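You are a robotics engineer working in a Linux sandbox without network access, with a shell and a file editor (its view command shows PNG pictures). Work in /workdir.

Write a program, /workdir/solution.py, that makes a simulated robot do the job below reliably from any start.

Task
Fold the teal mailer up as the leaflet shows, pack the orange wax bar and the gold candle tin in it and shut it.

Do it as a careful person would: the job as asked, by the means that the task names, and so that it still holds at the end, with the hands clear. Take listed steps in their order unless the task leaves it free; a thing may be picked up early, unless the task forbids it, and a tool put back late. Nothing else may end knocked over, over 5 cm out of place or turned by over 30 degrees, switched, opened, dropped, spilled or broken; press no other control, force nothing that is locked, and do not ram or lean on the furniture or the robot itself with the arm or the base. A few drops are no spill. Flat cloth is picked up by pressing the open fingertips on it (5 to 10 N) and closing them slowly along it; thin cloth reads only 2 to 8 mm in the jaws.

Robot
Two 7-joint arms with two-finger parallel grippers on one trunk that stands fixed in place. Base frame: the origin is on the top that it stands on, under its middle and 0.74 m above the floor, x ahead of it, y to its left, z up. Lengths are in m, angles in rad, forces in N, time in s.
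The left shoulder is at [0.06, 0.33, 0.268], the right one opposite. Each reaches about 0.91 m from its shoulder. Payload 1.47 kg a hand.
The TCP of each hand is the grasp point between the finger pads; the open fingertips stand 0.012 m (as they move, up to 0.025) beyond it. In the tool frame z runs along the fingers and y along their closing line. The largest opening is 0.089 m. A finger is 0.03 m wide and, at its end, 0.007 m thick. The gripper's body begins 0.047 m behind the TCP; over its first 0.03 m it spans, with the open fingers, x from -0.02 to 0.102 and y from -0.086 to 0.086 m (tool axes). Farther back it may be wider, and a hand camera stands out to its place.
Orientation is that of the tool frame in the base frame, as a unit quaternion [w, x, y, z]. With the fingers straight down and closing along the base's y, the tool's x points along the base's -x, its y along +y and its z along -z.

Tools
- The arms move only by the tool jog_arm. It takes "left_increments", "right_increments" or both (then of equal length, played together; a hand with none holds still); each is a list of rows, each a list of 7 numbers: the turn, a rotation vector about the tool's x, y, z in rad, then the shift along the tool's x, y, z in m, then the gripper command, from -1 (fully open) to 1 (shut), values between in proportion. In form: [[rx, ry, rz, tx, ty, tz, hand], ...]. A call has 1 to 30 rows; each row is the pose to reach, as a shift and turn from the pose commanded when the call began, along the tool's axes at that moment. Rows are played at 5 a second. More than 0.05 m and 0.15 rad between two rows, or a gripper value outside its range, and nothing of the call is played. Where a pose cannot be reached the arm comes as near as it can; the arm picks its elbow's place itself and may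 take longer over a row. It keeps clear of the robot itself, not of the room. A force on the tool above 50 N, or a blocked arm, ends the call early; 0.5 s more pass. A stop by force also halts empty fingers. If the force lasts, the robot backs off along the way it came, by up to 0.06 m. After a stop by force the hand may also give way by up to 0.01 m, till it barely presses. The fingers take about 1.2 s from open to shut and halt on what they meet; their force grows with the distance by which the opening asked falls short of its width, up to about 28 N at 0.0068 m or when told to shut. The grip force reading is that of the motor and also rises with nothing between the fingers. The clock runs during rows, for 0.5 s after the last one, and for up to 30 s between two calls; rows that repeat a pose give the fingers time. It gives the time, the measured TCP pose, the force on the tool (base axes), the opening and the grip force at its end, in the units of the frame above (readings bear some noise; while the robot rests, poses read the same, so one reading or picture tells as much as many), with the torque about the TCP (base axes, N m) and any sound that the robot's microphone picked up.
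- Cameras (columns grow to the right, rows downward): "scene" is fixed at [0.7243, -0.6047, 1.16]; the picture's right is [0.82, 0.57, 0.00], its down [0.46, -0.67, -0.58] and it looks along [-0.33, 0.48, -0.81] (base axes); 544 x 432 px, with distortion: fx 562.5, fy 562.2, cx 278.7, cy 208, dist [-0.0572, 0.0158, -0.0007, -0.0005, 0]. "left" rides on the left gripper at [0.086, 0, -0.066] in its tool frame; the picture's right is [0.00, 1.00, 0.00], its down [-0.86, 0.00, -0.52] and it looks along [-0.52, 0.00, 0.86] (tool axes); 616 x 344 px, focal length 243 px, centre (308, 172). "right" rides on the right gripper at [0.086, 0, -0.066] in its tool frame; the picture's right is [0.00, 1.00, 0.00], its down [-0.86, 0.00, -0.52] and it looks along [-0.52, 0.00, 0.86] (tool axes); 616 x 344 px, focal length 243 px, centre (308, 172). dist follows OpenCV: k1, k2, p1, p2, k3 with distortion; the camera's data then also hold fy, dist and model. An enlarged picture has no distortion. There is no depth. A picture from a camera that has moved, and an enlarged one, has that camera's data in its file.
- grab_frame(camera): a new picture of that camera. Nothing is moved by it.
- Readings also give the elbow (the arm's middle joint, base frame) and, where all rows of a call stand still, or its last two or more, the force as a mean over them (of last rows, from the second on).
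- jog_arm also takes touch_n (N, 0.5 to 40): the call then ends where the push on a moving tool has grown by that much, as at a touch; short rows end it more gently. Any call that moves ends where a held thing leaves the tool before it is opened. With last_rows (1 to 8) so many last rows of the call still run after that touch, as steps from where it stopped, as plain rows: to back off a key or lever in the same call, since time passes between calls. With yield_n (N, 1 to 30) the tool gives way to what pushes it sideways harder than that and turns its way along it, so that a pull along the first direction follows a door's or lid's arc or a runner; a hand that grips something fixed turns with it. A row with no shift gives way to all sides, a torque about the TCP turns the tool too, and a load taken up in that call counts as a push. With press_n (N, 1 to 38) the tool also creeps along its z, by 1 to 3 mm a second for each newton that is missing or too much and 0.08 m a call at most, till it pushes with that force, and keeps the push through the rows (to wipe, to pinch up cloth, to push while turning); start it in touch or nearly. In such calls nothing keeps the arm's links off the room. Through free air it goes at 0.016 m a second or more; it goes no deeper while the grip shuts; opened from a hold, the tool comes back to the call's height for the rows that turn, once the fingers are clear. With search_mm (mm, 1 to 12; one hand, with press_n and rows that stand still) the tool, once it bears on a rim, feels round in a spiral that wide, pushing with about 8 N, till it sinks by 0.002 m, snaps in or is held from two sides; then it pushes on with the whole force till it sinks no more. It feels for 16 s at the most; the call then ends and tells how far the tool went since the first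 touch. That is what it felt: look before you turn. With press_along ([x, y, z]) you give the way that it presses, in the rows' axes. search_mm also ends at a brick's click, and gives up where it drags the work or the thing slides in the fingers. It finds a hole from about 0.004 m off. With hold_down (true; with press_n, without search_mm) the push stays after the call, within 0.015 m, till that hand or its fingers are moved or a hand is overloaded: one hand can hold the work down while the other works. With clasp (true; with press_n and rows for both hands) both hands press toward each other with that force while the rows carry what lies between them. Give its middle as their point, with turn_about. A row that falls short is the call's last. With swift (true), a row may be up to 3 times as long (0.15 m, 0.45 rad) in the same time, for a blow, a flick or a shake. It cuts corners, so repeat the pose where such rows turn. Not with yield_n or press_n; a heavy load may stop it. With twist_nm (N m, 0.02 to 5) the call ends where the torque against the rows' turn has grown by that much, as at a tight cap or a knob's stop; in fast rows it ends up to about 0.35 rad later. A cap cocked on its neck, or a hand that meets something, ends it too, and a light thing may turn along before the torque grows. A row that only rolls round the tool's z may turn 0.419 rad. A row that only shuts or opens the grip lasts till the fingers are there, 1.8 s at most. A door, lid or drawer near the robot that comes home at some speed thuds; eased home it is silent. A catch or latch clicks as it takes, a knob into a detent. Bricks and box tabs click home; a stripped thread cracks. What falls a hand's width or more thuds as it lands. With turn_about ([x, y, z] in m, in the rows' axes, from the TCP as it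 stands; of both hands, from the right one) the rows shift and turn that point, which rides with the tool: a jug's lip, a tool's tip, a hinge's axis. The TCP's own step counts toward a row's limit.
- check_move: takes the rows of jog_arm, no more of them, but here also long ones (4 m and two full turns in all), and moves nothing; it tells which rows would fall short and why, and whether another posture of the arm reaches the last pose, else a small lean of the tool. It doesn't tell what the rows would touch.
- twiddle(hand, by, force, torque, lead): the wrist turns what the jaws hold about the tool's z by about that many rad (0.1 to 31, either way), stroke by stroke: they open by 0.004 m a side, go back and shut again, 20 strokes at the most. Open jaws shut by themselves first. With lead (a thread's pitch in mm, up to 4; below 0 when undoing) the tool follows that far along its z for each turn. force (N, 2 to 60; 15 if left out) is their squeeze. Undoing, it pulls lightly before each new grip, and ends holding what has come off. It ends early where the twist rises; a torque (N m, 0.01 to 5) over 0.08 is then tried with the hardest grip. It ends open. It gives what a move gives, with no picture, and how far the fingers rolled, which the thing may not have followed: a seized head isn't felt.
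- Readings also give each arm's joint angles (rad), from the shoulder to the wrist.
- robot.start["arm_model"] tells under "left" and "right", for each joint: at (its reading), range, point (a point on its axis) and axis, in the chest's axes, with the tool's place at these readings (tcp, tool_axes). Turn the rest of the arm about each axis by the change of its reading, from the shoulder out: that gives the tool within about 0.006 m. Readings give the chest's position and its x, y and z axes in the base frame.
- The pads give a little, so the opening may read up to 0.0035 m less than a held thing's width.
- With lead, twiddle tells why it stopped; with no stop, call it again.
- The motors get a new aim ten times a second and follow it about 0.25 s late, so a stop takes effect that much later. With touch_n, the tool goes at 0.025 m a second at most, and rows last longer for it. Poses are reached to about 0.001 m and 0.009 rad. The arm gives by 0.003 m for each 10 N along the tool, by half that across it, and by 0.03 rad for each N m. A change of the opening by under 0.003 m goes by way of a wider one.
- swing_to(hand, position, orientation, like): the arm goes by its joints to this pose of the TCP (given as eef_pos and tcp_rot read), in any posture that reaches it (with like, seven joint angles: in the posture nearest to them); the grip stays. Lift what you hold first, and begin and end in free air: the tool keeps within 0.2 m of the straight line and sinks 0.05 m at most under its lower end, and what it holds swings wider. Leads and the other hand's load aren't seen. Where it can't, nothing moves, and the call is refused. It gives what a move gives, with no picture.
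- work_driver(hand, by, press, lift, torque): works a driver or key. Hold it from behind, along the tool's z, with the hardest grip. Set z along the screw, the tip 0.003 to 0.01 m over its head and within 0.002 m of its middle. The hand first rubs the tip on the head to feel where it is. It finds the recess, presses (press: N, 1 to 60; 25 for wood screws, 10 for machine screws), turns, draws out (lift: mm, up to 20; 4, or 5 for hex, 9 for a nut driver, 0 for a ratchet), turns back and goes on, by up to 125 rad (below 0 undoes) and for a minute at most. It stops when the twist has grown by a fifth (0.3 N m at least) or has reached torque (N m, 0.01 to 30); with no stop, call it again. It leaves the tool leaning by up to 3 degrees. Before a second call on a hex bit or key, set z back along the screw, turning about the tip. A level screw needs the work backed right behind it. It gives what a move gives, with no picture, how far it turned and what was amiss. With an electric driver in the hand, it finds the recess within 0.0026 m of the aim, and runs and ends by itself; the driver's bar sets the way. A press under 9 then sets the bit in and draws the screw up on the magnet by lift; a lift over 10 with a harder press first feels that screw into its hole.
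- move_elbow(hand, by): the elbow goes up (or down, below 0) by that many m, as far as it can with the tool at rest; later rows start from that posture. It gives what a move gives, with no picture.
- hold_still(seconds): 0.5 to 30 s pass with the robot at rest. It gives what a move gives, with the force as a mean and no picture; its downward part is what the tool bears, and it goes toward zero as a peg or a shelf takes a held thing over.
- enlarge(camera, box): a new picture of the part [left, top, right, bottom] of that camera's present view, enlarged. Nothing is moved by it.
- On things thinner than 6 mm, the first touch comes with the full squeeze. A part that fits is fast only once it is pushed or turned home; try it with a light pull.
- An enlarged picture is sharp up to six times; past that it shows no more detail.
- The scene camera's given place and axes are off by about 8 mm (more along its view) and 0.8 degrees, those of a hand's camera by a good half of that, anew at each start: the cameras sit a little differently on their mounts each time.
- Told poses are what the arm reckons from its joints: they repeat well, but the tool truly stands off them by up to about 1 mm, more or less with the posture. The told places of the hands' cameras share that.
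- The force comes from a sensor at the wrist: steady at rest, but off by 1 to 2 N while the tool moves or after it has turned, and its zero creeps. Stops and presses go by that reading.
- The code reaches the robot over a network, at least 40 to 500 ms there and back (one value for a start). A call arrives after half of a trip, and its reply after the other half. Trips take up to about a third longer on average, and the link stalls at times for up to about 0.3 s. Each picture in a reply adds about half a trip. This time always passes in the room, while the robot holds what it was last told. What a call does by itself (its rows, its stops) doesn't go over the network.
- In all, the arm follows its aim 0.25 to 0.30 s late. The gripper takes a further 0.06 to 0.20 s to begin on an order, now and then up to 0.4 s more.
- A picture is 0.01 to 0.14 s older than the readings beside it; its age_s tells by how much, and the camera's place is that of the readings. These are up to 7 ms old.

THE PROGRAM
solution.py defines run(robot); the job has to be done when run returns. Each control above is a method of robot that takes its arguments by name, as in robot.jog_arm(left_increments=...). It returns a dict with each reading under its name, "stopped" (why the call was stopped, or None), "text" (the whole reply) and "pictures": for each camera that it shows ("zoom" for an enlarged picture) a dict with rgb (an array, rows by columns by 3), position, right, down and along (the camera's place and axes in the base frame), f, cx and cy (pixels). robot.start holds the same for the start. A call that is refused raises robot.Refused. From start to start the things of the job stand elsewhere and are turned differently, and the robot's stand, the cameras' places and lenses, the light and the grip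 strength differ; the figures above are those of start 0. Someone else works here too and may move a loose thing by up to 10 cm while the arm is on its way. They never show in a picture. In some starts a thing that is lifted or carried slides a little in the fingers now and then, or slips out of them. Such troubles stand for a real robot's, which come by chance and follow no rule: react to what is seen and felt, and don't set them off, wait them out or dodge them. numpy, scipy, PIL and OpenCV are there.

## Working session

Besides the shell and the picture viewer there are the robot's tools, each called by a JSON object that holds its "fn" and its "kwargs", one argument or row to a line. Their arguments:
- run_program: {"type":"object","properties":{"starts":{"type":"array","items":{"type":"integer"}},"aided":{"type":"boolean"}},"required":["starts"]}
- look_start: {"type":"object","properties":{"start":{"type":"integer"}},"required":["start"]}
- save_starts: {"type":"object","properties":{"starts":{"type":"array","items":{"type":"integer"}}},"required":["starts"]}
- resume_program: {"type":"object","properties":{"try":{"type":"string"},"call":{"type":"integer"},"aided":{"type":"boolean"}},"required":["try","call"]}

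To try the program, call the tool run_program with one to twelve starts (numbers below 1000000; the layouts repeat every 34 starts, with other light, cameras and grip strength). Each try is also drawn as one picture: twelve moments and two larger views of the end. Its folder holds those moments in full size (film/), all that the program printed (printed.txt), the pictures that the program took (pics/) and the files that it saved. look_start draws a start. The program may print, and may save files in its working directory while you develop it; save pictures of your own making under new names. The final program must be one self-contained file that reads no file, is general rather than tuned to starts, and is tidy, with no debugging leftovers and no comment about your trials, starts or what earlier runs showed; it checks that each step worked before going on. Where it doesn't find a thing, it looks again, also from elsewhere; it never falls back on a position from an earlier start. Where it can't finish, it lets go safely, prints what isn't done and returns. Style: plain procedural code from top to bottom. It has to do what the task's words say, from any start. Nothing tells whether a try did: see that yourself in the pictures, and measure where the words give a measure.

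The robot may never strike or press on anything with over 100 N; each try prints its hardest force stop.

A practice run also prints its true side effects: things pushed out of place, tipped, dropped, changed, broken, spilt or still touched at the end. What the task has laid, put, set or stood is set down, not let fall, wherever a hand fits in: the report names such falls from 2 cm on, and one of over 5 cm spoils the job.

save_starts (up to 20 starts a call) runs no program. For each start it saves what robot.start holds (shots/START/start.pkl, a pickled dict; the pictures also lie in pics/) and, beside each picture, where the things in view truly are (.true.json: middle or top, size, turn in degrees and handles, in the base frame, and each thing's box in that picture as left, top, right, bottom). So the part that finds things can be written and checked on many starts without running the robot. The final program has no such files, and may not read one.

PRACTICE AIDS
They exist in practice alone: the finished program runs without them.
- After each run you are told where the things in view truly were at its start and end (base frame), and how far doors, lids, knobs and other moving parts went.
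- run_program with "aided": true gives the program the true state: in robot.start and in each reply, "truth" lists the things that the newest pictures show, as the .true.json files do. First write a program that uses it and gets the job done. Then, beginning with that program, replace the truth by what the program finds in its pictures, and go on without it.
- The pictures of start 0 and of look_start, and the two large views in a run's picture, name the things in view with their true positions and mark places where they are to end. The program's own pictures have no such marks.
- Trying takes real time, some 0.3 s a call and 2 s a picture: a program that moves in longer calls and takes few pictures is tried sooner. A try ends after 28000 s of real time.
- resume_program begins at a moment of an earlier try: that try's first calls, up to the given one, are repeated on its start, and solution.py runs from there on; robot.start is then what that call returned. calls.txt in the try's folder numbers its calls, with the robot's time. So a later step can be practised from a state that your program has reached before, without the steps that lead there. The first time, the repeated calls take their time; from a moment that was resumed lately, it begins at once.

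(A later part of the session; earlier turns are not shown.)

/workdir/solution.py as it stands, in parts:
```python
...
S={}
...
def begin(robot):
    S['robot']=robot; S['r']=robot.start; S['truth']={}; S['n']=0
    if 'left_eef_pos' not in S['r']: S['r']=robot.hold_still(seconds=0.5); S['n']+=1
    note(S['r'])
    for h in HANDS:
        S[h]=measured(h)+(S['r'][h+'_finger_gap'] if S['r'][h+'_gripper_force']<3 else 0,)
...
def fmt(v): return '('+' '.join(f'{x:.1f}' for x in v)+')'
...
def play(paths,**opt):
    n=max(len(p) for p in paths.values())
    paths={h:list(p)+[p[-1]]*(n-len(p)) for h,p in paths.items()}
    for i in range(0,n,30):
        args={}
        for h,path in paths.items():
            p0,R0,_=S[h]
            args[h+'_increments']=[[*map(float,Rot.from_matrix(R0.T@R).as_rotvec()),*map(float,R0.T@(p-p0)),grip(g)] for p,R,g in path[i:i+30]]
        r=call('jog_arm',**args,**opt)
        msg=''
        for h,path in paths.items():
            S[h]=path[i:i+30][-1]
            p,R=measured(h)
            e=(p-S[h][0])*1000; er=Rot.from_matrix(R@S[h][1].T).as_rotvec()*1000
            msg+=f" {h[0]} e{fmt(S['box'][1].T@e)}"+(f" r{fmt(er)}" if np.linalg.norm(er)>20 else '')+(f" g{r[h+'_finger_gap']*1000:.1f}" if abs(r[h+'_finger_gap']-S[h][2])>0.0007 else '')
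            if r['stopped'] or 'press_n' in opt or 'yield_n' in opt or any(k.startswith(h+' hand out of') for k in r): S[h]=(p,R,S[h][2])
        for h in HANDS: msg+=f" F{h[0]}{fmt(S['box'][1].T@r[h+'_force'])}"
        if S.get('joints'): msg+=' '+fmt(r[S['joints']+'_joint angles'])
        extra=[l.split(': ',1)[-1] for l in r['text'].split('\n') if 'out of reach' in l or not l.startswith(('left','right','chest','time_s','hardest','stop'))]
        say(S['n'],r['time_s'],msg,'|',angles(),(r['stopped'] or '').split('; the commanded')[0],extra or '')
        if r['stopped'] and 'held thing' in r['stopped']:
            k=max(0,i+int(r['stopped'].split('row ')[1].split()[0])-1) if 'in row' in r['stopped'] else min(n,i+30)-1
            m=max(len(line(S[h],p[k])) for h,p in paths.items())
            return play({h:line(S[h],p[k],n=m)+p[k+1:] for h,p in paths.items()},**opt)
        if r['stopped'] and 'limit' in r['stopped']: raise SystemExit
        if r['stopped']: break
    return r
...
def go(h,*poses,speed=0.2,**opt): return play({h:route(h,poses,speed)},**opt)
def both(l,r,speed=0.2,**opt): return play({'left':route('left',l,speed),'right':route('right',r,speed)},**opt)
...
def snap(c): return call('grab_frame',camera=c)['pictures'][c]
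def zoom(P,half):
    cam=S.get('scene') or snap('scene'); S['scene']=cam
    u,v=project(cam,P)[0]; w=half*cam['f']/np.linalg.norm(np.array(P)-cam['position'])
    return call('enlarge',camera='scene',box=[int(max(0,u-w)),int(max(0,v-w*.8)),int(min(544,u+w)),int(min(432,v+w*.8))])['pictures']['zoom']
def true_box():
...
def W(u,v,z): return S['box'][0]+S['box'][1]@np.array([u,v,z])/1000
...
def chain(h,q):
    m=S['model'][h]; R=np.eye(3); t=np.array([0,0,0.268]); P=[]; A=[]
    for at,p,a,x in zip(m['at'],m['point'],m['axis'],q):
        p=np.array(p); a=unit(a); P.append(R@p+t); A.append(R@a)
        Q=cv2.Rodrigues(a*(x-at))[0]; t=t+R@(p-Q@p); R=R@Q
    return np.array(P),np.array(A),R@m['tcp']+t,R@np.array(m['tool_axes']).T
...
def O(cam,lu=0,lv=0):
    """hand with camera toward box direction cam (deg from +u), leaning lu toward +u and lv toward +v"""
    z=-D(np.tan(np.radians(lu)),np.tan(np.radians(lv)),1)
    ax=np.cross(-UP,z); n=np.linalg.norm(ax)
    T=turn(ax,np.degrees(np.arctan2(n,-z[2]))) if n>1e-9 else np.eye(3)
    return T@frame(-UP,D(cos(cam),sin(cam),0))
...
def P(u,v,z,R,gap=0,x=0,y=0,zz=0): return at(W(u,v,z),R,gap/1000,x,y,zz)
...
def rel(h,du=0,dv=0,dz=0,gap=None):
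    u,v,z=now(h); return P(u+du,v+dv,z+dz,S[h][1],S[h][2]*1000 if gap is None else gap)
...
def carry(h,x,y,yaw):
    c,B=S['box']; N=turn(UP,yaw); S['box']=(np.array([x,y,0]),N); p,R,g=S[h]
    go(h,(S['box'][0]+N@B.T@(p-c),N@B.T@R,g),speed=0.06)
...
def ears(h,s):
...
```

```bash
cd /workdir && cat src/e15.py; ls runs | tail -8; ls runs/029_start5 runs/029_start5/film runs/029_start5/pics; cat runs/029_start5/say.txt | cut -c1-300; cat runs/029_start5/calls.txt | tail -30
```

```text
def run(robot):
    begin(robot); true_box()
    def face(a,r): return (15,56.5+r*cos(a)+1.5*sin(a),1.5+r*sin(a)-1.5*cos(a)),(0,sin(a),-cos(a))
    R=O(90,0,45)
    def push(a): return P(*face(a,48.5)[0],R,0,-15) if a<=120 else touch(*face(a,44),R)
    for a in range(100,171,5):
        r=go('right',push(a),speed=0.05)
        if a in (120,140,170): snap('left'); snap('right')
        if r['stopped']: break
022_start5
023_start5
024_start5
025_start5
026_start5
027_start5
028_start5
029_start5
runs/029_start5:
calls.txt
film
film.png
log.jsonl
pics
printed.txt
say.txt
solution.py

runs/029_start5/film:
00_67s.png
01_73s.png
02_80s.png
03_85s.png
04_92s.png
05_103s.png
06_116s.png
07_123s.png
08_132s.png
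09_140s.png
10_143s.png
11_143s.png

runs/029_start5/pics:
079_left.json
079_left.png
080_scene.json
080_scene.png
081_zoom.json
081_zoom.png
1 72.5  l e(0.3 -0.1 -0.1) Fl(0.1 1.0 -0.7) Fr(0.2 -0.7 -0.4) | F=86 lfe=-13? rfe=-13 M347,-131,31 90 t31  
2 74.2  l e(-1.4 -1.3 4.2) Fl(0.2 2.1 9.9) Fr(0.3 -0.3 -2.1) | F=86 B=21 lfe=-13? rfe=-13 ro=5 lid=12 tk=4 M344,-132,18 92 t10  
3 75.2  l e(-2.9 -2.0 5.4) Fl(-2.2 -0.0 9.4) Fr(0.2 -0.1 -1.9) | F=86 B=32 lfe=-13? rfe=-13 ro=5 lid=12 tk=4 M343,-132,12 92 t5  
4 76.3  l e(-4.4 -3.5 9.4) Fl(-1.5 1.9 21.1) Fr(-0.6 -0.4 -1.7) | F=86 B=34 lfe=-13? rfe=-13 ro=4 lid=12 tk=4 M342,-132,9 91 t5  
5 79.6  r e(-0.2 0.2 0.2) Fl(-1.8 1.8 21.4) Fr(0.2 2.2 1.6) | F=86 B=95 lfe=-13? rfe=-13 lid=5 M342,-132,2 91  
6 82.0  r e(-0.1 0.8 -0.3) Fl(-1.2 2.3 22.2) Fr(0.5 3.3 1.0) | F=86 B=134 lfe=-13? rfe=-13 lid=4 M343,-132,2 91  
got 134.48158566777445
7 83.2  r e(-0.1 1.8 1.2) Fl(-1.5 1.7 21.3) Fr(-2.7 9.0 9.8) | F=86 B=140 lfe=-13? rfe=-13 lbe=-6 rbe=-6 lid=4 M343,-132,2 91  
got 140.56587140916147
8 84.3  r e(0.0 3.0 2.8) Fl(-1.8 1.7 20.7) Fr(-3.6 11.1 16.7) | F=86 B=144 lfe=-13? rfe=-13 lbe=-14 rbe=-14 lid=4 M343,-132,2 92  
got 144.80227628107215
9 85.2  r e(-0.2 2.6 2.7) Fl(-1.5 1.6 21.0) Fr(-3.9 10.9 17.7) | F=86 B=147 lfe=-13? rfe=-13 lbe=-21 rbe=-21 lid=4 M343,-132,2 92  
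got 147.3383252759097
10 91.9 wait F=86 B=149 lfe=-13? rfe=-13 lbe=-30 rbe=-30 lid=4 rw=-4 M343,-132,2 92
11 94.1  r e(-0.2 -0.1 0.8) Fl(-1.8 1.7 20.3) Fr(0.5 -0.4 -0.8) | F=86 B=118 lfe=-13? rfe=-13 lbe=-14 rbe=-14 lid=4 M343,-132,2 92  
12 96.0  l e(0.0 0.7 -0.1) r e(-0.2 -0.5 -0.3) Fl(0.0 0.9 -0.6) Fr(-0.1 -0.7 -0.8) | F=86 B=88 lfe=-13? rfe=-13 lbe=-14 rbe=-14 lid=4 M343,-131,2 92  
13 102.7  l e(0.2 0.8 -0.0) r e(0.1 0.1 1.2) Fl(0.0 0.6 -0.7) Fr(4.3 -1.1 -0.7) (-1.8 -0.9 1.5 1.8 -2.3 -1.5 2.4) | F=86 B=88 lfe=-13 rfe=-13 lbe=-14? rbe=-14 lid=4 M343,-131,2 92  
14 105.0  l e(0.1 0.8 -0.0) r e(3.2 -5.6 48.4) r(-126.8 -125.3 926.6) Fl(-0.2 0.8 -1.0) Fr(3.7 -1.3 -0.5) (-1.9 -1.1 1.4 1.9 -2.0 -1.7 3.1) | F=86 B=88? lfe=-13 rfe=-13 lbe=-14? rbe=-14 lid=4 M343,-131,2 92  ['row 8 (row 8: joint 6, 7 at its end (1 is at the shoulder); short by 0.004 m and 0.087 rad
15 106.5  r e(-7.6 -25.4 138.6) r(-113.9 -131.1 916.4) Fl(0.0 0.5 -1.0) Fr(3.8 -1.2 -0.7) (-1.9 -1.1 1.4 1.9 -2.0 -1.6 3.1) | F=86 B=88? lfe=-13 rfe=-13 lbe=-14? rbe=-14 lid=4 M343,-131,2 92  ['row 1 (row 1: joint 6, 7 at its end (1 is at the shoulder); short by 0.009 m and 0.105 rad)']
16 107.4  r e(-8.0 -27.5 136.2) r(-114.6 -129.5 903.9) g36.1 Fl(0.0 0.5 -1.0) Fr(3.8 -1.4 -0.8) (-1.9 -1.1 1.4 1.9 -2.0 -1.6 3.1) | F=86 B=88? lfe=-13 rfe=-13 lbe=-14? rbe=-14 lid=4 M343,-131,2 92  ['row 1 (row 1: joint 6, 7 at its end (1 is at the shoulder); short by 0.015 m and 0.105 rad)']
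17 108.7  r e(-0.0 0.6 -0.4) Fl(-0.2 0.9 -0.8) Fr(3.8 -1.0 -0.7) (-1.9 -1.1 1.4 2.0 -2.0 -1.6 3.0) | F=86 B=88? lfe=-13 rfe=-13 lbe=-14 rbe=-14? lid=4 M343,-131,2 92  
18 109.6  r e(-0.2 0.3 -0.5) Fl(-0.1 0.6 -1.0) Fr(3.6 -1.1 -0.5) (-1.9 -1.1 1.4 2.0 -2.0 -1.6 3.0) | F=86 B=88? lfe=-13 rfe=-13 lbe=-14 rbe=-14? lid=4 M343,-131,2 92  
19 111.5  l e(0.2 -0.5 0.3) Fl(-0.5 1.2 -0.6) Fr(3.7 -1.0 -0.7) (0.0 0.5 0.7 2.0 -0.0 0.7 2.2) | F=86 B=88? lfe=-13 rfe=-13 lbe=-14? rbe=-14 lid=4 M343,-131,2 92  
20 116.0  l e(0.2 -0.4 -0.2) Fl(-0.2 1.0 -0.9) Fr(3.8 -1.1 -0.8) (-0.1 0.5 0.9 2.2 -0.2 0.6 1.6) | F=86 B=85 lfe=-13 rfe=-10 lbe=-14? rbe=-14 lid=4 M314,-134,2 106  
21 120.7 wait F=86 B=85 lfe=-13 rfe=-10 lbe=-14? rbe=-14 lid=4 M314,-134,2 106
22 123.4  l e(-0.0 -0.2 0.4) Fl(-0.3 0.9 -1.0) Fr(3.9 -1.3 -0.8) (-0.1 0.2 0.9 2.2 0.2 0.8 2.1) | F=86 B=85? lfe=-13 rfe=-10 lbe=-14? rbe=-14 lid=4 M314,-134,2 106  
23 125.7  l e(-0.9 0.2 -0.6) Fl(-0.2 1.2 -1.2) Fr(3.7 -1.1 -0.9) (0.0 -0.1 1.0 2.7 2.0 0.4 0.7) | F=86 B=85 lfe=-13 rfe=-10 lbe=-14? rbe=-14 lid=4 M314,-134,2 106  
24 132.1  l e(-0.2 -0.1 -0.2) Fl(-0.3 1.0 -0.8) Fr(3.9 -1.1 -0.9) (0.2 0.5 0.6 2.0 0.1 1.0 0.9) | F=86 B=85 lfe=-13 rfe=-10 lbe=-14? rbe=-14 lid=4 M314,-135,2 106  
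25 136.7 wait F=86 B=85 lfe=-13 rfe=-10 lbe=-14? rbe=-14 lid=4 M314,-135,2 106
26 140.2  l e(0.1 0.6 -0.4) Fl(-0.3 1.9 -0.8) Fr(3.7 -1.1 -1.1) (-0.1 0.1 0.7 2.4 0.7 0.9 1.0) | F=86 B=85? lfe=-13 rfe=-10 lbe=-14? rbe=-14 lid=4 M314,-135,2 106  
27 142.3  l e(0.0 0.0 0.1) Fl(-0.1 0.8 -0.6) Fr(3.7 -1.0 -0.7) (-0.1 -0.2 0.9 2.4 0.4 0.8 2.1) | F=86 B=85? lfe=-13 rfe=-10 lbe=-14 rbe=-14? lid=4 M314,-135,2 106  
29 72.5 s jog_arm
30 74.2 s jog_arm
31 75.2 s jog_arm
32 76.3 s jog_arm
33 79.6 s jog_arm
34 82.0 s jog_arm
35 83.2 s jog_arm
36 84.3 s jog_arm
37 85.2 s jog_arm
38 91.9 s hold_still
39 94.1 s jog_arm
40 96.0 s jog_arm
41 102.7 s jog_arm
42 105.0 s jog_arm
43 106.5 s jog_arm
44 107.4 s jog_arm
45 108.7 s jog_arm
46 109.6 s jog_arm
47 111.5 s jog_arm
48 116.0 s jog_arm
49 120.7 s hold_still
50 123.4 s jog_arm
51 125.7 s jog_arm
52 132.1 s jog_arm
53 136.7 s hold_still
54 140.2 s jog_arm
55 142.3 s jog_arm
56 142.5 s grab_frame
57 142.8 s grab_frame
58 143.1 s enlarge
```

```bash
cd /workdir && ls view; cat tools/summ.py; cat tools/rect.py; cat tools/hand.py | head -50
```

```text
a.png
starts0.png
starts1.png
starts2.png
starts3.png
import json,pickle,glob,numpy as np,cv2
for s in range(34):
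    T={}
    for c in ('scene','left','right'):
        for t in json.load(open(f'shots/{s}/pics/000_{c}.true.json'))['things']: T[t['name']]=t
    st=pickle.load(open(f'shots/{s}/start.pkl','rb'))
    print(s,end=' ')
    for n in T:
        if 'moves' not in T[n] and 'inside' not in n: print(n[:12],T[n].get('centre'),T[n].get('size'),T[n].get('yaw'),end=' | ')
    print()
    print('     ',st['left_eef_pos'],st['right_eef_pos'],st['pictures']['scene']['position'],st['pictures']['scene']['f'],st['pictures']['left']['f'], st['chest position'])
ims=[pickle.load(open(f'shots/{s}/start.pkl','rb'))['pictures']['scene']['rgb'][:,:,::-1].copy() for s in range(34)]
for i,im in enumerate(ims): cv2.putText(im,str(i),(5,25),0,0.9,(0,255,255),2)
ims+= [ims[0]*0]*2
for k in range(4):
    cv2.imwrite(f'view/starts{k}.png',np.vstack([np.hstack(ims[k*9+r*3:k*9+r*3+3]) for r in range(3)]))
import sys,pickle; sys.path.insert(0,'src')
from lib0 import *
I=[]
for s in range(34):
    st=pickle.load(open(f'shots/{s}/start.pkl','rb'))
    res=0.005
    X,Y=np.meshgrid(np.arange(-0.45,0.65,res),np.arange(-0.6,0.85,res),indexing='ij')
    P=np.stack([X,Y,0*X],-1).reshape(-1,3)
    out=np.zeros(X.shape+(3,),np.uint8)
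    for c in ('right','left','scene'):
        cam=st['pictures'][c]; uv=project(cam,P).reshape(X.shape+(2,)).astype(np.float32)
        im=cv2.remap(cam['rgb'][:,:,::-1],uv[...,0],uv[...,1],cv2.INTER_LINEAR)
        ok=(im.sum(2)>0)&(((P-cam['position'])@cam['along'])>0).reshape(X.shape); out[ok]=im[ok]
    for x in (0,0.2,0.4): out[int((x+0.45)/res),::3]=(255,0,0)
    for y in (-0.33,0,0.33,0.5,0.6): out[::3,int((y+0.6)/res)]=(255,0,0)
    cv2.putText(out,str(s),(5,20),0,0.7,(0,255,255),2); I.append(out)
I+=[I[0]*0]*2
cv2.imwrite('view/a.png',np.vstack([np.hstack(I[k*6:k*6+6]) for k in range(6)]))
import sys,pickle,glob; sys.path.insert(0,'src')
from lib0 import *
I=[]
for f in sorted(glob.glob('runs/021*/hand*.pkl')+glob.glob('runs/021*/*/hand*.pkl')):
    c,(p,R),g=pickle.load(open(f,'rb')); im=c['rgb'][:,:,::-1].copy(); k=760/im.shape[1]; im=cv2.resize(im,None,fx=k,fy=k,interpolation=cv2.INTER_CUBIC)
    im=(255*(im/255.)**0.6).astype(np.uint8)
    ax=0 if '-90' in f else 1
    for a in range(-120,121,20):
        for z in range(-200,41,20):
            q=project(c,p+R[:,ax]*a/1000+R[:,2]*z/1000)[0]*k
            cv2.circle(im,tuple(int(x) for x in q),1,(0,255,0),-1)
            if a==-120: cv2.putText(im,str(z),(int(q[0])-35,int(q[1])),0,0.4,(0,0,255))
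            if z==40: cv2.putText(im,str(a),(int(q[0])-10,int(q[1])+12),0,0.4,(0,0,255))
    I.append(im); print(f,c['rgb'].shape)
cv2.imwrite('view/a.png',np.vstack([np.hstack(I[:2]),np.hstack(I[2:])]))
```

View /workdir/runs/029_start5/film.png

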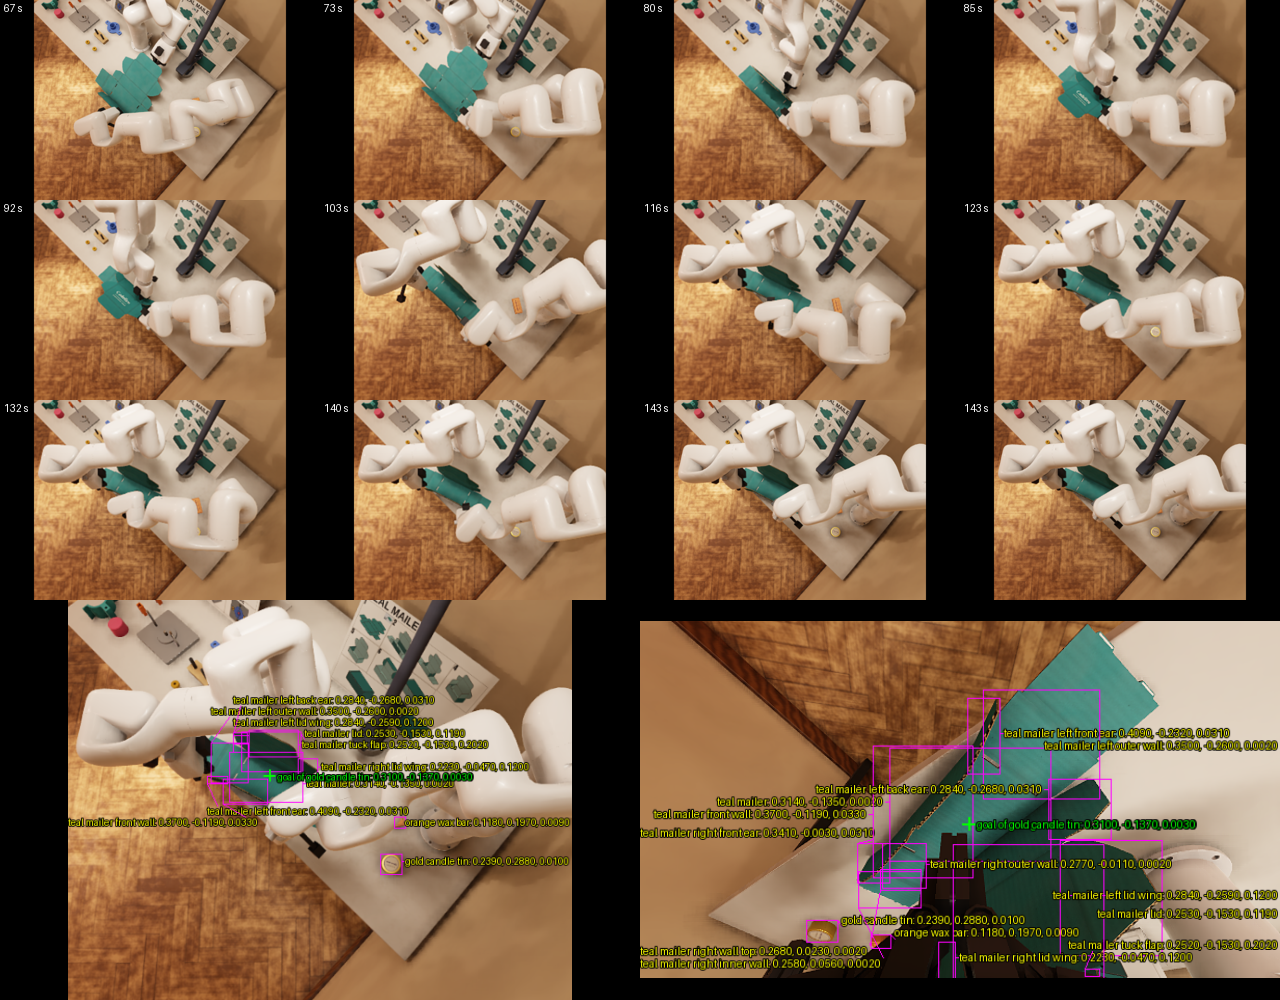

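```bash
cd /workdir && python tools/rect.py && python tools/summ.py | cut -c1-420 | grep -v '^     '
```

```text
0 teal mailer [0.24, -0.115, 0.002] [0.196, 0.113, 0.003] 91.0 | gold candle  [0.314, 0.165, 0.01] [0.054, 0.054, 0.02] 108.0 | 
1 teal mailer [0.181, -0.077, 0.002] [0.196, 0.113, 0.003] 122.0 | orange wax b [0.212, 0.272, 0.009] [0.09, 0.042, 0.017] -130.0 | gold candle  [0.284, 0.117, 0.01] [0.054, 0.054, 0.02] -51.0 | 
2 teal mailer [0.217, -0.103, 0.002] [0.196, 0.113, 0.003] 83.0 | orange wax b [0.299, 0.221, 0.009] [0.09, 0.042, 0.017] -103.0 | 
3 teal mailer [0.203, -0.082, 0.002] [0.196, 0.113, 0.003] 89.0 | orange wax b [0.259, 0.335, 0.009] [0.09, 0.042, 0.017] -96.0 | gold candle  [0.138, 0.22, 0.01] [0.054, 0.054, 0.02] 99.0 | 
4 teal mailer [0.262, -0.079, 0.002] [0.196, 0.113, 0.003] 94.0 | orange wax b [0.176, 0.265, 0.009] [0.09, 0.042, 0.017] -58.0 | gold candle  [0.28, 0.234, 0.01] [0.054, 0.054, 0.02] 70.0 | 
5 teal mailer [0.247, -0.039, 0.002] [0.196, 0.113, 0.003] 86.0 | orange wax b [0.118, 0.197, 0.009] [0.09, 0.042, 0.017] -126.0 | gold candle  [0.239, 0.288, 0.01] [0.054, 0.054, 0.02] 115.0 | 
6 teal mailer [0.23, -0.027, 0.002] [0.196, 0.113, 0.003] 98.0 | orange wax b [0.055, 0.193, 0.009] [0.09, 0.042, 0.017] -69.0 | 
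7 teal mailer [0.202, -0.067, 0.002] [0.196, 0.113, 0.003] 68.0 | orange wax b [0.062, 0.224, 0.009] [0.09, 0.042, 0.017] -45.0 | gold candle  [0.222, 0.341, 0.01] [0.054, 0.054, 0.02] 115.0 | 
8 teal mailer [0.225, -0.05, 0.002] [0.196, 0.113, 0.003] 82.0 | orange wax b [0.365, 0.164, 0.009] [0.09, 0.042, 0.017] -101.0 | gold candle  [0.23, 0.331, 0.01] [0.054, 0.054, 0.02] -83.0 | 
9 teal mailer [0.214, -0.101, 0.002] [0.196, 0.113, 0.003] 92.0 | orange wax b [0.116, 0.17, 0.009] [0.09, 0.042, 0.017] 42.0 | gold candle  [0.242, 0.221, 0.01] [0.054, 0.054, 0.02] 159.0 | 
10 teal mailer [0.263, -0.04, 0.002] [0.196, 0.113, 0.003] 102.0 | orange wax b [0.346, 0.266, 0.009] [0.09, 0.042, 0.017] 85.0 | gold candle  [0.101, 0.129, 0.01] [0.054, 0.054, 0.02] -174.0 | 
11 teal mailer [0.166, -0.048, 0.002] [0.196, 0.113, 0.003] 104.0 | orange wax b [0.221, 0.314, 0.009] [0.09, 0.042, 0.017] -111.0 | gold candle  [0.005, 0.158, 0.01] [0.054, 0.054, 0.02] -2.0 | 
12 teal mailer [0.238, -0.053, 0.002] [0.196, 0.113, 0.003] 94.0 | orange wax b [0.292, 0.266, 0.009] [0.09, 0.042, 0.017] 115.0 | gold candle  [0.103, 0.135, 0.01] [0.054, 0.054, 0.02] 157.0 | 
13 teal mailer [0.182, -0.13, 0.002] [0.196, 0.113, 0.003] 60.0 | orange wax b [0.078, 0.227, 0.009] [0.09, 0.042, 0.017] -34.0 | gold candle  [0.229, 0.197, 0.01] [0.054, 0.054, 0.02] 6.0 | 
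14 teal mailer [0.183, -0.141, 0.002] [0.196, 0.113, 0.003] 102.0 | orange wax b [0.199, 0.263, 0.009] [0.09, 0.042, 0.017] 49.0 | gold candle  [0.305, 0.139, 0.01] [0.054, 0.054, 0.02] 160.0 | 
15 teal mailer [0.287, -0.12, 0.002] [0.196, 0.113, 0.003] 108.0 | orange wax b [0.076, 0.148, 0.009] [0.09, 0.042, 0.017] -159.0 | gold candle  [0.297, 0.297, 0.01] [0.054, 0.054, 0.02] 71.0 | 
16 teal mailer [0.179, -0.06, 0.002] [0.196, 0.113, 0.003] 65.0 | orange wax b [0.237, 0.28, 0.009] [0.09, 0.042, 0.017] -28.0 | gold candle  [0.297, 0.18, 0.01] [0.054, 0.054, 0.02] 146.0 | 
17 teal mailer [0.291, -0.129, 0.002] [0.196, 0.113, 0.003] 93.0 | orange wax b [0.157, 0.147, 0.009] [0.09, 0.042, 0.017] -35.0 | gold candle  [0.177, 0.261, 0.01] [0.054, 0.054, 0.02] 143.0 | 
18 teal mailer [0.134, 0.065, 0.002] [0.196, 0.113, 0.003] -101.0 | orange wax b [0.194, -0.212, 0.009] [0.09, 0.042, 0.017] -125.0 | gold candle  [0.185, -0.38, 0.01] [0.054, 0.054, 0.02] -60.0 | leaflet [0.523, -0.025, 0.133] [0.42, 0.193, 0.265] -89.0 | 
19 teal mailer [0.12, -0.143, 0.002] [0.196, 0.113, 0.003] 86.0 | orange wax b [0.078, 0.135, 0.009] [0.09, 0.042, 0.017] -4.0 | gold candle  [0.173, 0.179, 0.01] [0.054, 0.054, 0.02] -96.0 | thumb nut [0.193, -0.515, 0.008] [0.027, 0.027, 0.015] -90.0 | vent pipe [0.108, -0.522, 0.039] [0.012, 0.012, 0.053] -90.0 | 
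20 teal mailer [0.211, -0.128, 0.002] [0.196, 0.113, 0.003] 100.0 | orange wax b [0.185, 0.208, 0.009] [0.09, 0.042, 0.017] -46.0 | gold candle  [0.331, 0.281, 0.01] [0.054, 0.054, 0.02] 90.0 | 
21 teal mailer [0.205, -0.096, 0.002] [0.196, 0.113, 0.003] 82.0 | orange wax b [0.3, 0.2, 0.009] [0.09, 0.042, 0.017] -83.0 | gold candle  [0.097, 0.196, 0.01] [0.054, 0.054, 0.02] -45.0 | 
22 teal mailer [0.209, -0.142, 0.002] [0.196, 0.113, 0.003] 77.0 | orange wax b [0.145, 0.141, 0.009] [0.09, 0.042, 0.017] -72.0 | gold candle  [0.324, 0.323, 0.01] [0.054, 0.054, 0.02] -133.0 | 
23 teal mailer [0.233, -0.142, 0.002] [0.196, 0.113, 0.003] 118.0 | orange wax b [0.233, 0.194, 0.009] [0.09, 0.042, 0.017] -3.0 | gold candle  [0.283, 0.277, 0.01] [0.054, 0.054, 0.02] 53.0 | 
24 teal mailer [0.213, -0.022, 0.002] [0.196, 0.113, 0.003] 66.0 | orange wax b [0.218, 0.345, 0.009] [0.09, 0.042, 0.017] 177.0 | gold candle  [0.204, 0.224, 0.01] [0.054, 0.054, 0.02] 43.0 | 
25 teal mailer [0.262, -0.112, 0.002] [0.196, 0.113, 0.003] 101.0 | orange wax b [0.284, 0.213, 0.009] [0.09, 0.042, 0.017] 96.0 | gold candle  [0.365, 0.219, 0.01] [0.054, 0.054, 0.02] 85.0 | 
26 teal mailer [0.24, -0.143, 0.002] [0.196, 0.113, 0.003] 61.0 | orange wax b [0.299, 0.142, 0.009] [0.09, 0.042, 0.017] -161.0 | gold candle  [0.085, 0.177, 0.01] [0.054, 0.054, 0.02] -107.0 | 
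27 teal mailer [0.219, -0.096, 0.002] [0.196, 0.113, 0.003] 100.0 | orange wax b [0.063, 0.193, 0.009] [0.09, 0.042, 0.017] 125.0 | 
28 teal mailer [0.162, 0.003, 0.002] [0.196, 0.113, 0.003] 55.0 | orange wax b [0.171, 0.291, 0.009] [0.09, 0.042, 0.017] -64.0 | gold candle  [0.312, 0.304, 0.01] [0.054, 0.054, 0.02] 88.0 | 
29 teal mailer [0.226, -0.002, 0.002] [0.196, 0.113, 0.003] 58.0 | orange wax b [0.216, 0.284, 0.009] [0.09, 0.042, 0.017] 167.0 | gold candle  [0.279, 0.361, 0.01] [0.054, 0.054, 0.02] -87.0 | 
30 teal mailer [0.166, -0.05, 0.002] [0.196, 0.113, 0.003] 74.0 | gold candle  [0.298, 0.222, 0.01] [0.054, 0.054, 0.02] 6.0 | 
31 teal mailer [0.233, -0.036, 0.002] [0.196, 0.113, 0.003] 73.0 | orange wax b [0.159, 0.237, 0.009] [0.09, 0.042, 0.017] 5.0 | gold candle  [0.295, 0.328, 0.01] [0.054, 0.054, 0.02] -140.0 | 
32 teal mailer [0.269, -0.121, 0.002] [0.196, 0.113, 0.003] 91.0 | orange wax b [0.12, 0.139, 0.009] [0.09, 0.042, 0.017] 64.0 | gold candle  [0.326, 0.192, 0.01] [0.054, 0.054, 0.02] -53.0 | 
33 teal mailer [0.192, -0.083, 0.002] [0.196, 0.113, 0.003] 90.0 | orange wax b [0.051, 0.126, 0.009] [0.09, 0.042, 0.017] 146.0 | 
```

View /workdir/view/a.png

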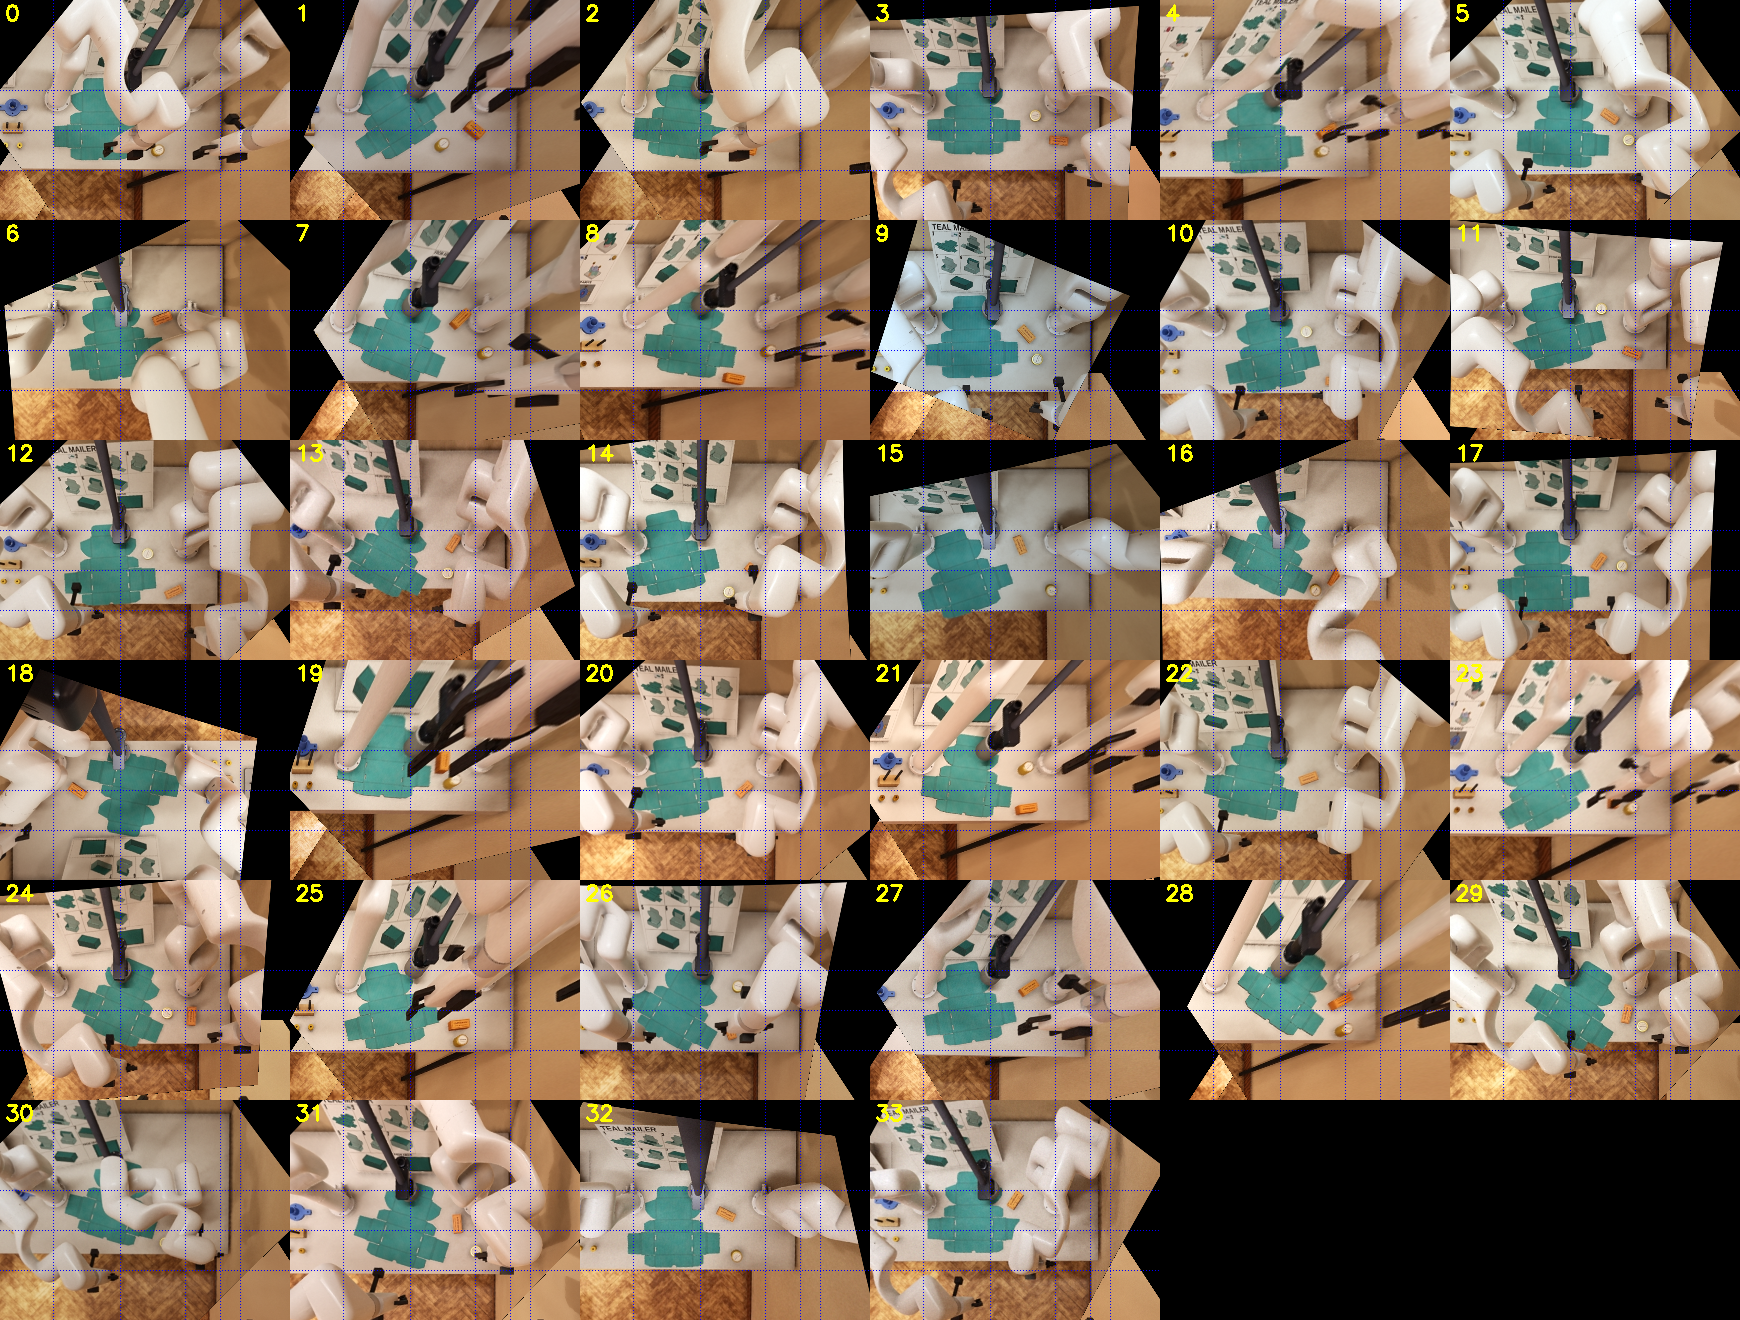

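```bash
cd /workdir && python - <<'E'
import json
L=[json.loads(l) for l in open('runs/029_start5/log.jsonl')]
r=L[10]['r']
print([k for k in r])
for t in r['truth']: print({k:v for k,v in t.items() if k not in('box','n')})
E
```

```text
['stopped', 'text', 'time_s', 'left_eef_pos', 'left_tcp_rot', 'left_force', 'left_torque', 'left_finger_gap', 'left_gripper_force', 'left_joint angles', 'left_elbow', 'right_eef_pos', 'right_tcp_rot', 'right_force', 'right_torque', 'right_finger_gap', 'right_gripper_force', 'right_joint angles', 'right_elbow', "right joints allow a turn about the tool's z of", 'chest position', 'chest axes', 'truth']
{'name': 'teal mailer', 'centre': [0.343, -0.132, 0.002], 'size': [0.196, 0.113, 0.003], 'yaw': 92.0, 'tilt': 0, 'foot_top_z': [0.0, 0.003]}
{'name': 'orange wax bar', 'centre': [0.118, 0.197, 0.009], 'size': [0.09, 0.042, 0.017], 'yaw': -126.0, 'tilt': 0, 'foot_top_z': [0.0, 0.017]}
{'name': 'teal mailer inside', 'top': [0.339, -0.132, 0.003], 'size': [0.152, 0.086], 'yaw': 92.0}
{'name': 'gold candle tin', 'centre': [0.239, 0.288, 0.01], 'size': [0.054, 0.054, 0.02], 'yaw': 115.0, 'tilt': 0, 'foot_top_z': [0.0, 0.021]}
{'name': 'teal mailer right outer wall', 'centre': [0.34, -0.002, 0.001], 'moves': 'turns', 'axis': [1.0, 0.03, 0.0], 'pivot': [0.341, -0.034, 0.002], 'now': -0.1, 'shut_open': [90.0, 0.0]}
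{'name': 'teal mailer right wall top', 'centre': [0.339, 0.033, 0.001], 'moves': 'turns', 'axis': [1.0, 0.03, 0.0], 'pivot': [0.339, 0.029, 0.001], 'now': 0.8, 'shut_open': [90.0, 0.0]}
{'name': 'teal mailer right front ear', 'centre': [0.404, -0.011, 0.031], 'handles': [[0.408, 0.008, 0.027]], 'moves': 'turns', 'axis': [0.07, 0.0, 1.0], 'pivot': [0.4, -0.035, 0.034], 'now': -13.3, 'shut_open': [90.0, 0.0]}
{'name': 'teal mailer right back ear', 'centre': [0.292, -0.014, 0.031], 'handles': [[0.286, 0.005, 0.03]], 'moves': 'turns', 'axis': [-0.46, -0.01, -0.89], 'pivot': [0.299, -0.038, 0.03], 'now': -13.5, 'shut_open': [90.0, 0.0]}
{'name': 'teal mailer right inner wall', 'centre': [0.338, 0.067, 0.002], 'handles': [[0.337, 0.091, 0.002]], 'moves': 'turns', 'axis': [1.0, 0.03, 0.0], 'pivot': [0.339, 0.036, 0.002], 'now': 0.0, 'shut_open': [90.0, 0.0]}
{'name': 'teal mailer right lid wing', 'centre': [0.343, -0.021, 0.104], 'handles': [[0.348, 0.001, 0.113]], 'moves': 'turns', 'axis': [-0.53, -0.02, -0.85], 'pivot': [0.342, -0.045, 0.103], 'now': 1.1, 'shut_open': [90.0, 0.0]}
{'name': 'teal mailer back wall', 'centre': [0.302, -0.133, 0.03], 'moves': 'turns', 'axis': [-0.03, 1.0, 0.0], 'pivot': [0.287, -0.133, 0.002], 'now': 117.7, 'shut_open': [90.0, 0.0]}
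{'name': 'teal mailer lid', 'centre': [0.345, -0.132, 0.104], 'moves': 'turns', 'axis': [-0.03, 1.0, 0.0], 'pivot': [0.316, -0.133, 0.057], 'now': 4.3, 'shut_open': [90.0, 0.0]}
{'name': 'teal mailer front wall', 'centre': [0.402, -0.13, 0.033], 'moves': 'turns', 'axis': [0.03, -1.0, 0.0], 'pivot': [0.4, -0.13, 0.002], 'now': 85.8, 'shut_open': [90.0, 0.0]}
{'name': 'teal mailer tuck flap', 'centre': [0.39, -0.13, 0.174], 'handles': [[0.4, -0.13, 0.191]], 'moves': 'turns', 'axis': [-0.03, 1.0, 0.0], 'pivot': [0.374, -0.131, 0.15], 'now': 0.9, 'shut_open': [90.0, 0.0]}
{'name': 'teal mailer left back ear', 'centre': [0.299, -0.252, 0.031], 'handles': [[0.294, -0.271, 0.03]], 'moves': 'turns', 'axis': [0.46, 0.01, 0.89], 'pivot': [0.305, -0.228, 0.03], 'now': -13.5, 'shut_open': [90.0, 0.0]}
{'name': 'teal mailer left lid wing', 'centre': [0.349, -0.242, 0.104], 'handles': [[0.355, -0.264, 0.114]], 'moves': 'turns', 'axis': [0.53, 0.02, 0.85], 'pivot': [0.347, -0.219, 0.103], 'now': 0.1, 'shut_open': [90.0, 0.0]}
```

```bash
cd /workdir && cat > tools/dry.py <<'E'
import sys,json,glob,os,importlib.util
sp=importlib.util.spec_from_file_location('sol','/workdir/solution.py'); M=importlib.util.module_from_spec(sp); sp.loader.exec_module(M)
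import numpy as np
from scipy.spatial.transform import Rotation as Rot
L=[json.loads(l) for l in open(glob.glob(f'/workdir/runs/{sys.argv[1]}*/log.jsonl')[0])]
r0=[d['r'] for d in L if d['n']==int(sys.argv[2])][0]
os.makedirs('/tmp/dry',exist_ok=True); os.chdir('/tmp/dry')
for f in glob.glob('*'): os.remove(f)
def follow(h,q,p,R,n=3):
    for i in range(n):
        Pn,A,t,Q=M.chain(h,q); e=np.r_[p-t,0.3*Rot.from_matrix(R@Q.T).as_rotvec()]
        J=np.vstack([np.cross(A,t-Pn).T,0.3*A.T]); q=q+J.T@np.linalg.solve(J@J.T+1e-5*np.eye(6),e)
    return q
class Rb:
    Refused=RuntimeError
    def __init__(s):
        s.start=r0; s.q={h:np.array(r0[h+'_joint angles']) for h in M.HANDS}; s.g={h:r0[h+'_finger_gap'] for h in M.HANDS}; s.n=0
    def rep(s):
        r=dict(stopped=None,text='',time_s=0); s.n+=1
        for h in M.HANDS:
            _,_,p,R=M.chain(h,s.q[h]); x,y,z,w=Rot.from_matrix(R).as_quat()
            r.update({h+'_eef_pos':p.tolist(),h+'_tcp_rot':[w,x,y,z],h+'_force':[0,0,20.],h+'_torque':[0,0,0],h+'_finger_gap':s.g[h],h+'_gripper_force':0,h+'_joint angles':s.q[h].tolist()})
        return r
    def jog_arm(s,**k):
        M.true_box=lambda:None
        for h in M.HANDS:
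            if h+'_increments' in k:
                q=s.q[h]; _,_,p0,R0=M.chain(h,q); Q=[q]
                for row in k[h+'_increments']: q=follow(h,q,p0+R0@row[3:6],R0@Rot.from_rotvec(row[:3]).as_matrix()); Q.append(q)
                s.q[h]=q; Q=np.array(Q); s.g[h]=(1-row[6])*0.0445; lim=np.array(M.S['model'][h]['range'])
                bad=[j+1 for j in range(7) if Q[:,j].min()<lim[j,0]+.1 or Q[:,j].max()>lim[j,1]-.15]
                print(s.n+1,h[0],M.fmt(q),'J6min %.2f step %.2f'%(Q[:,5].min(),np.abs(np.diff(Q,axis=0)).max()),'LIMIT %s'%bad if bad else '')
        return s.rep()
    def swing_to(s,hand,position,orientation,like):
        s.q[hand]=np.array(like); print(s.n+1,hand[0],'swing',M.fmt(like)); return s.rep()
    def hold_still(s,seconds): return s.rep()
M.snap=lambda c:None; M.zoom=lambda *a:None
M.run(Rb())
E
cat > src/e14.py <<'E'
def run(robot):
    begin(robot); true_box()
    S['joints']='right'
    both([rel('left',du=20,dz=110),P(200,-70,140,O(0,10,-10))],[P(60,100,75,O(90,0,30)),P(30,135,150,O(90)),P(20,135,275,O(90))])
    go('right',P(-20,40,275,O(0)),P(-50,-80,240,O(-90)),P(-60,-80,120,O(-180,-15)))
    R=O(-180,-15); u=-50
    go('right',P(u,-59,85,R,36),P(u,-59,28,R,36))
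    go('right',P(u,-56.5,28,R,36),P(u,-56.5,28,R,0))
    carry('right',0.325,-0.15,90); go('right',rel('right',dz=-3)); true_box()
    S['joints']='left'
    ears('left',1)
    go('left',P(150,-30,140,O(0,10))); snap('left'); zoom(W(50,0,30),0.18)
E
tools/b e14; python tools/dry.py 029 11
```

```text
1 l (-0.2 0.0 0.7 2.2 0.3 1.0 2.0) J6min 0.27 step 0.27 
1 r (1.1 -0.8 -0.1 2.5 -0.1 1.4 -2.1) J6min 0.18 step 0.47 
2 r (0.2 -0.2 0.2 2.3 0.1 1.1 0.7) J6min 1.11 step 0.11 
3 r (0.1 -0.2 0.2 2.5 0.4 0.8 1.5) J6min 0.79 step 0.09 
4 r (0.1 0.0 0.2 2.6 0.6 0.5 1.4) J6min 0.47 step 0.10 
5 r (0.1 0.0 0.2 2.6 0.6 0.5 1.4) J6min 0.47 step 0.01 
6 r (0.1 -0.1 0.2 2.7 0.6 0.5 1.3) J6min 0.47 step 0.03 
7 r (0.1 -0.1 0.2 2.7 0.6 0.5 1.3) J6min 0.46 step 0.01 
8 l (0.0 0.5 0.7 2.0 -0.0 0.7 2.3) J6min 0.74 step 0.11 
9 l (-0.0 0.5 0.9 2.1 -0.2 0.7 1.6) J6min 0.62 step 0.08 
11 l (-0.1 0.2 0.9 2.2 0.2 0.8 2.2) J6min 0.62 step 0.08 
12 l (-0.1 -0.1 1.2 2.7 2.0 0.4 0.8) J6min 0.38 step 0.45 
13 l (0.2 0.6 0.8 2.0 -0.0 1.0 1.0) J6min 0.38 step 0.16 
15 l (-0.3 0.1 0.9 2.4 0.6 0.8 1.0) J6min 0.65 step 0.11 
16 l (-0.3 -0.2 1.1 2.4 0.4 0.8 2.1) J6min 0.77 step 0.17 
```

{"fn": "resume_program", "kwargs": {
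  "try": "029_start5",
  "call": 39,
  "aided": true
}}

```text
start 5: the program ran to its end; ended at 146 s after 19 calls; force stops 0; side effects: post box front is still touched; picture: runs/030_start5/film.png
truly, at the start (base frame, m): teal mailer middle [0.247, -0.039, 0.002], turned 86.0 degrees; orange wax bar middle [0.118, 0.197, 0.009], turned -126.0 degrees; teal mailer inside top [0.243, -0.039, 0.003], turned 86.0 degrees; gold candle tin middle [0.239, 0.288, 0.01], turned 115.0 degrees; teal mailer front wall middle [0.335, -0.045, 0.002], turned to 0.0 degrees (shut 90.0, open 0.0); teal mailer left front ear middle [0.326, -0.165, 0.002], turned to -0.0 degrees (shut 90.0, open 0.0); teal mailer right front ear middle [0.342, 0.075, 0.002], turned to -0.0 degrees (shut 90.0, open 0.0); teal mailer left outer wall middle [0.239, -0.169, 0.002], turned to 0.0 degrees (shut 90.0, open 0.0); teal mailer left wall top middle [0.236, -0.204, 0.002], turned to 0.0 degrees (shut 90.0, open 0.0); teal mailer right outer wall middle [0.256, 0.09, 0.002], turned to -0.0 degrees (shut 90.0, open 0.0); teal mailer left inner wall middle [0.234, -0.238, 0.002], turned to 0.0 degrees (shut 90.0, open 0.0); teal mailer right wall top middle [0.258, 0.125, 0.002], turned to 0.0 degrees (shut 90.0, open 0.0); teal mailer back wall middle [0.159, -0.034, 0.002], turned to -0.0 degrees (shut 90.0, open 0.0); teal mailer right inner wall middle [0.26, 0.159, 0.002], turned to 0.0 degrees (shut 90.0, open 0.0); teal mailer left back ear middle [0.153, -0.153, 0.002], turned to 0.0 degrees (shut 90.0, open 0.0); teal mailer right back ear middle [0.169, 0.086, 0.002], turned to 0.0 degrees (shut 90.0, open 0.0)
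truly, at the end (base frame, m): teal mailer middle [0.327, -0.149, 0.002], turned 90.0 degrees; orange wax bar middle [0.118, 0.197, 0.009], turned -126.0 degrees; teal mailer inside top [0.323, -0.149, 0.003], turned 90.0 degrees; gold candle tin middle [0.239, 0.288, 0.01], turned 115.0 degrees; teal mailer front wall middle [0.383, -0.149, 0.033], turned to 90.3 degrees (shut 90.0, open 0.0); teal mailer left front ear middle [0.389, -0.268, 0.032], turned to -13.2 degrees (shut 90.0, open 0.0); teal mailer left outer wall middle [0.327, -0.279, 0.002], turned to 0.1 degrees (shut 90.0, open 0.0); teal mailer right lid wing middle [0.239, -0.039, 0.116], turned to 1.2 degrees (shut 90.0, open 0.0); teal mailer left wall top middle [0.327, -0.314, 0.002], turned to 0.0 degrees (shut 90.0, open 0.0); teal mailer back wall middle [0.261, -0.149, 0.032], turned to 72.7 degrees (shut 90.0, open 0.0); teal mailer right front ear middle [0.358, -0.053, 0.032], turned to 87.9 degrees (shut 90.0, open 0.0); teal mailer left back ear middle [0.256, -0.269, 0.029], turned to -13.5 degrees (shut 90.0, open 0.0); teal mailer right back ear middle [0.284, -0.05, 0.038], turned to 80.0 degrees (shut 90.0, open 0.0); teal mailer right wall top middle [0.326, 0.016, 0.002], turned to 0.7 degrees (shut 90.0, open 0.0); teal mailer right outer wall middle [0.326, -0.019, 0.002], turned to 0.0 degrees (shut 90.0, open 0.0); teal mailer right inner wall middle [0.326, 0.05, 0.002], turned to -0.0 degrees (shut 90.0, open 0.0)
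truly, parts that move: teal mailer front wall turns from 90 (shut) to 0 (open) degrees: 0 at the start, 0 to 90.3 on the way, 90.3 at the end; teal mailer left front ear turns from 90 (shut) to 0 (open) degrees: -0 at the start, -13.3 to -0 on the way, -13.2 at the end; teal mailer right front ear turns from 90 (shut) to 0 (open) degrees: -0 at the start, -13.3 to 153 on the way, 87.9 at the end; teal mailer left outer wall turns from 90 (shut) to 0 (open) degrees: 0 at the start, 0 to 0.1 on the way, 0.1 at the end; teal mailer left wall top turns from 90 (shut) to 0 (open) degrees: 0 at the start, 0 to 0 on the way, 0 at the end; teal mailer right outer wall turns from 90 (shut) to 0 (open) degrees: -0 at the start, -0.1 to 4.8 on the way, 0 at the end; teal mailer left inner wall turns from 90 (shut) to 0 (open) degrees: 0 at the start, 0 to 0 on the way, 0 at the end; teal mailer right wall top turns from 90 (shut) to 0 (open) degrees: 0 at the start, 0 to 0.8 on the way, 0.7 at the end
```

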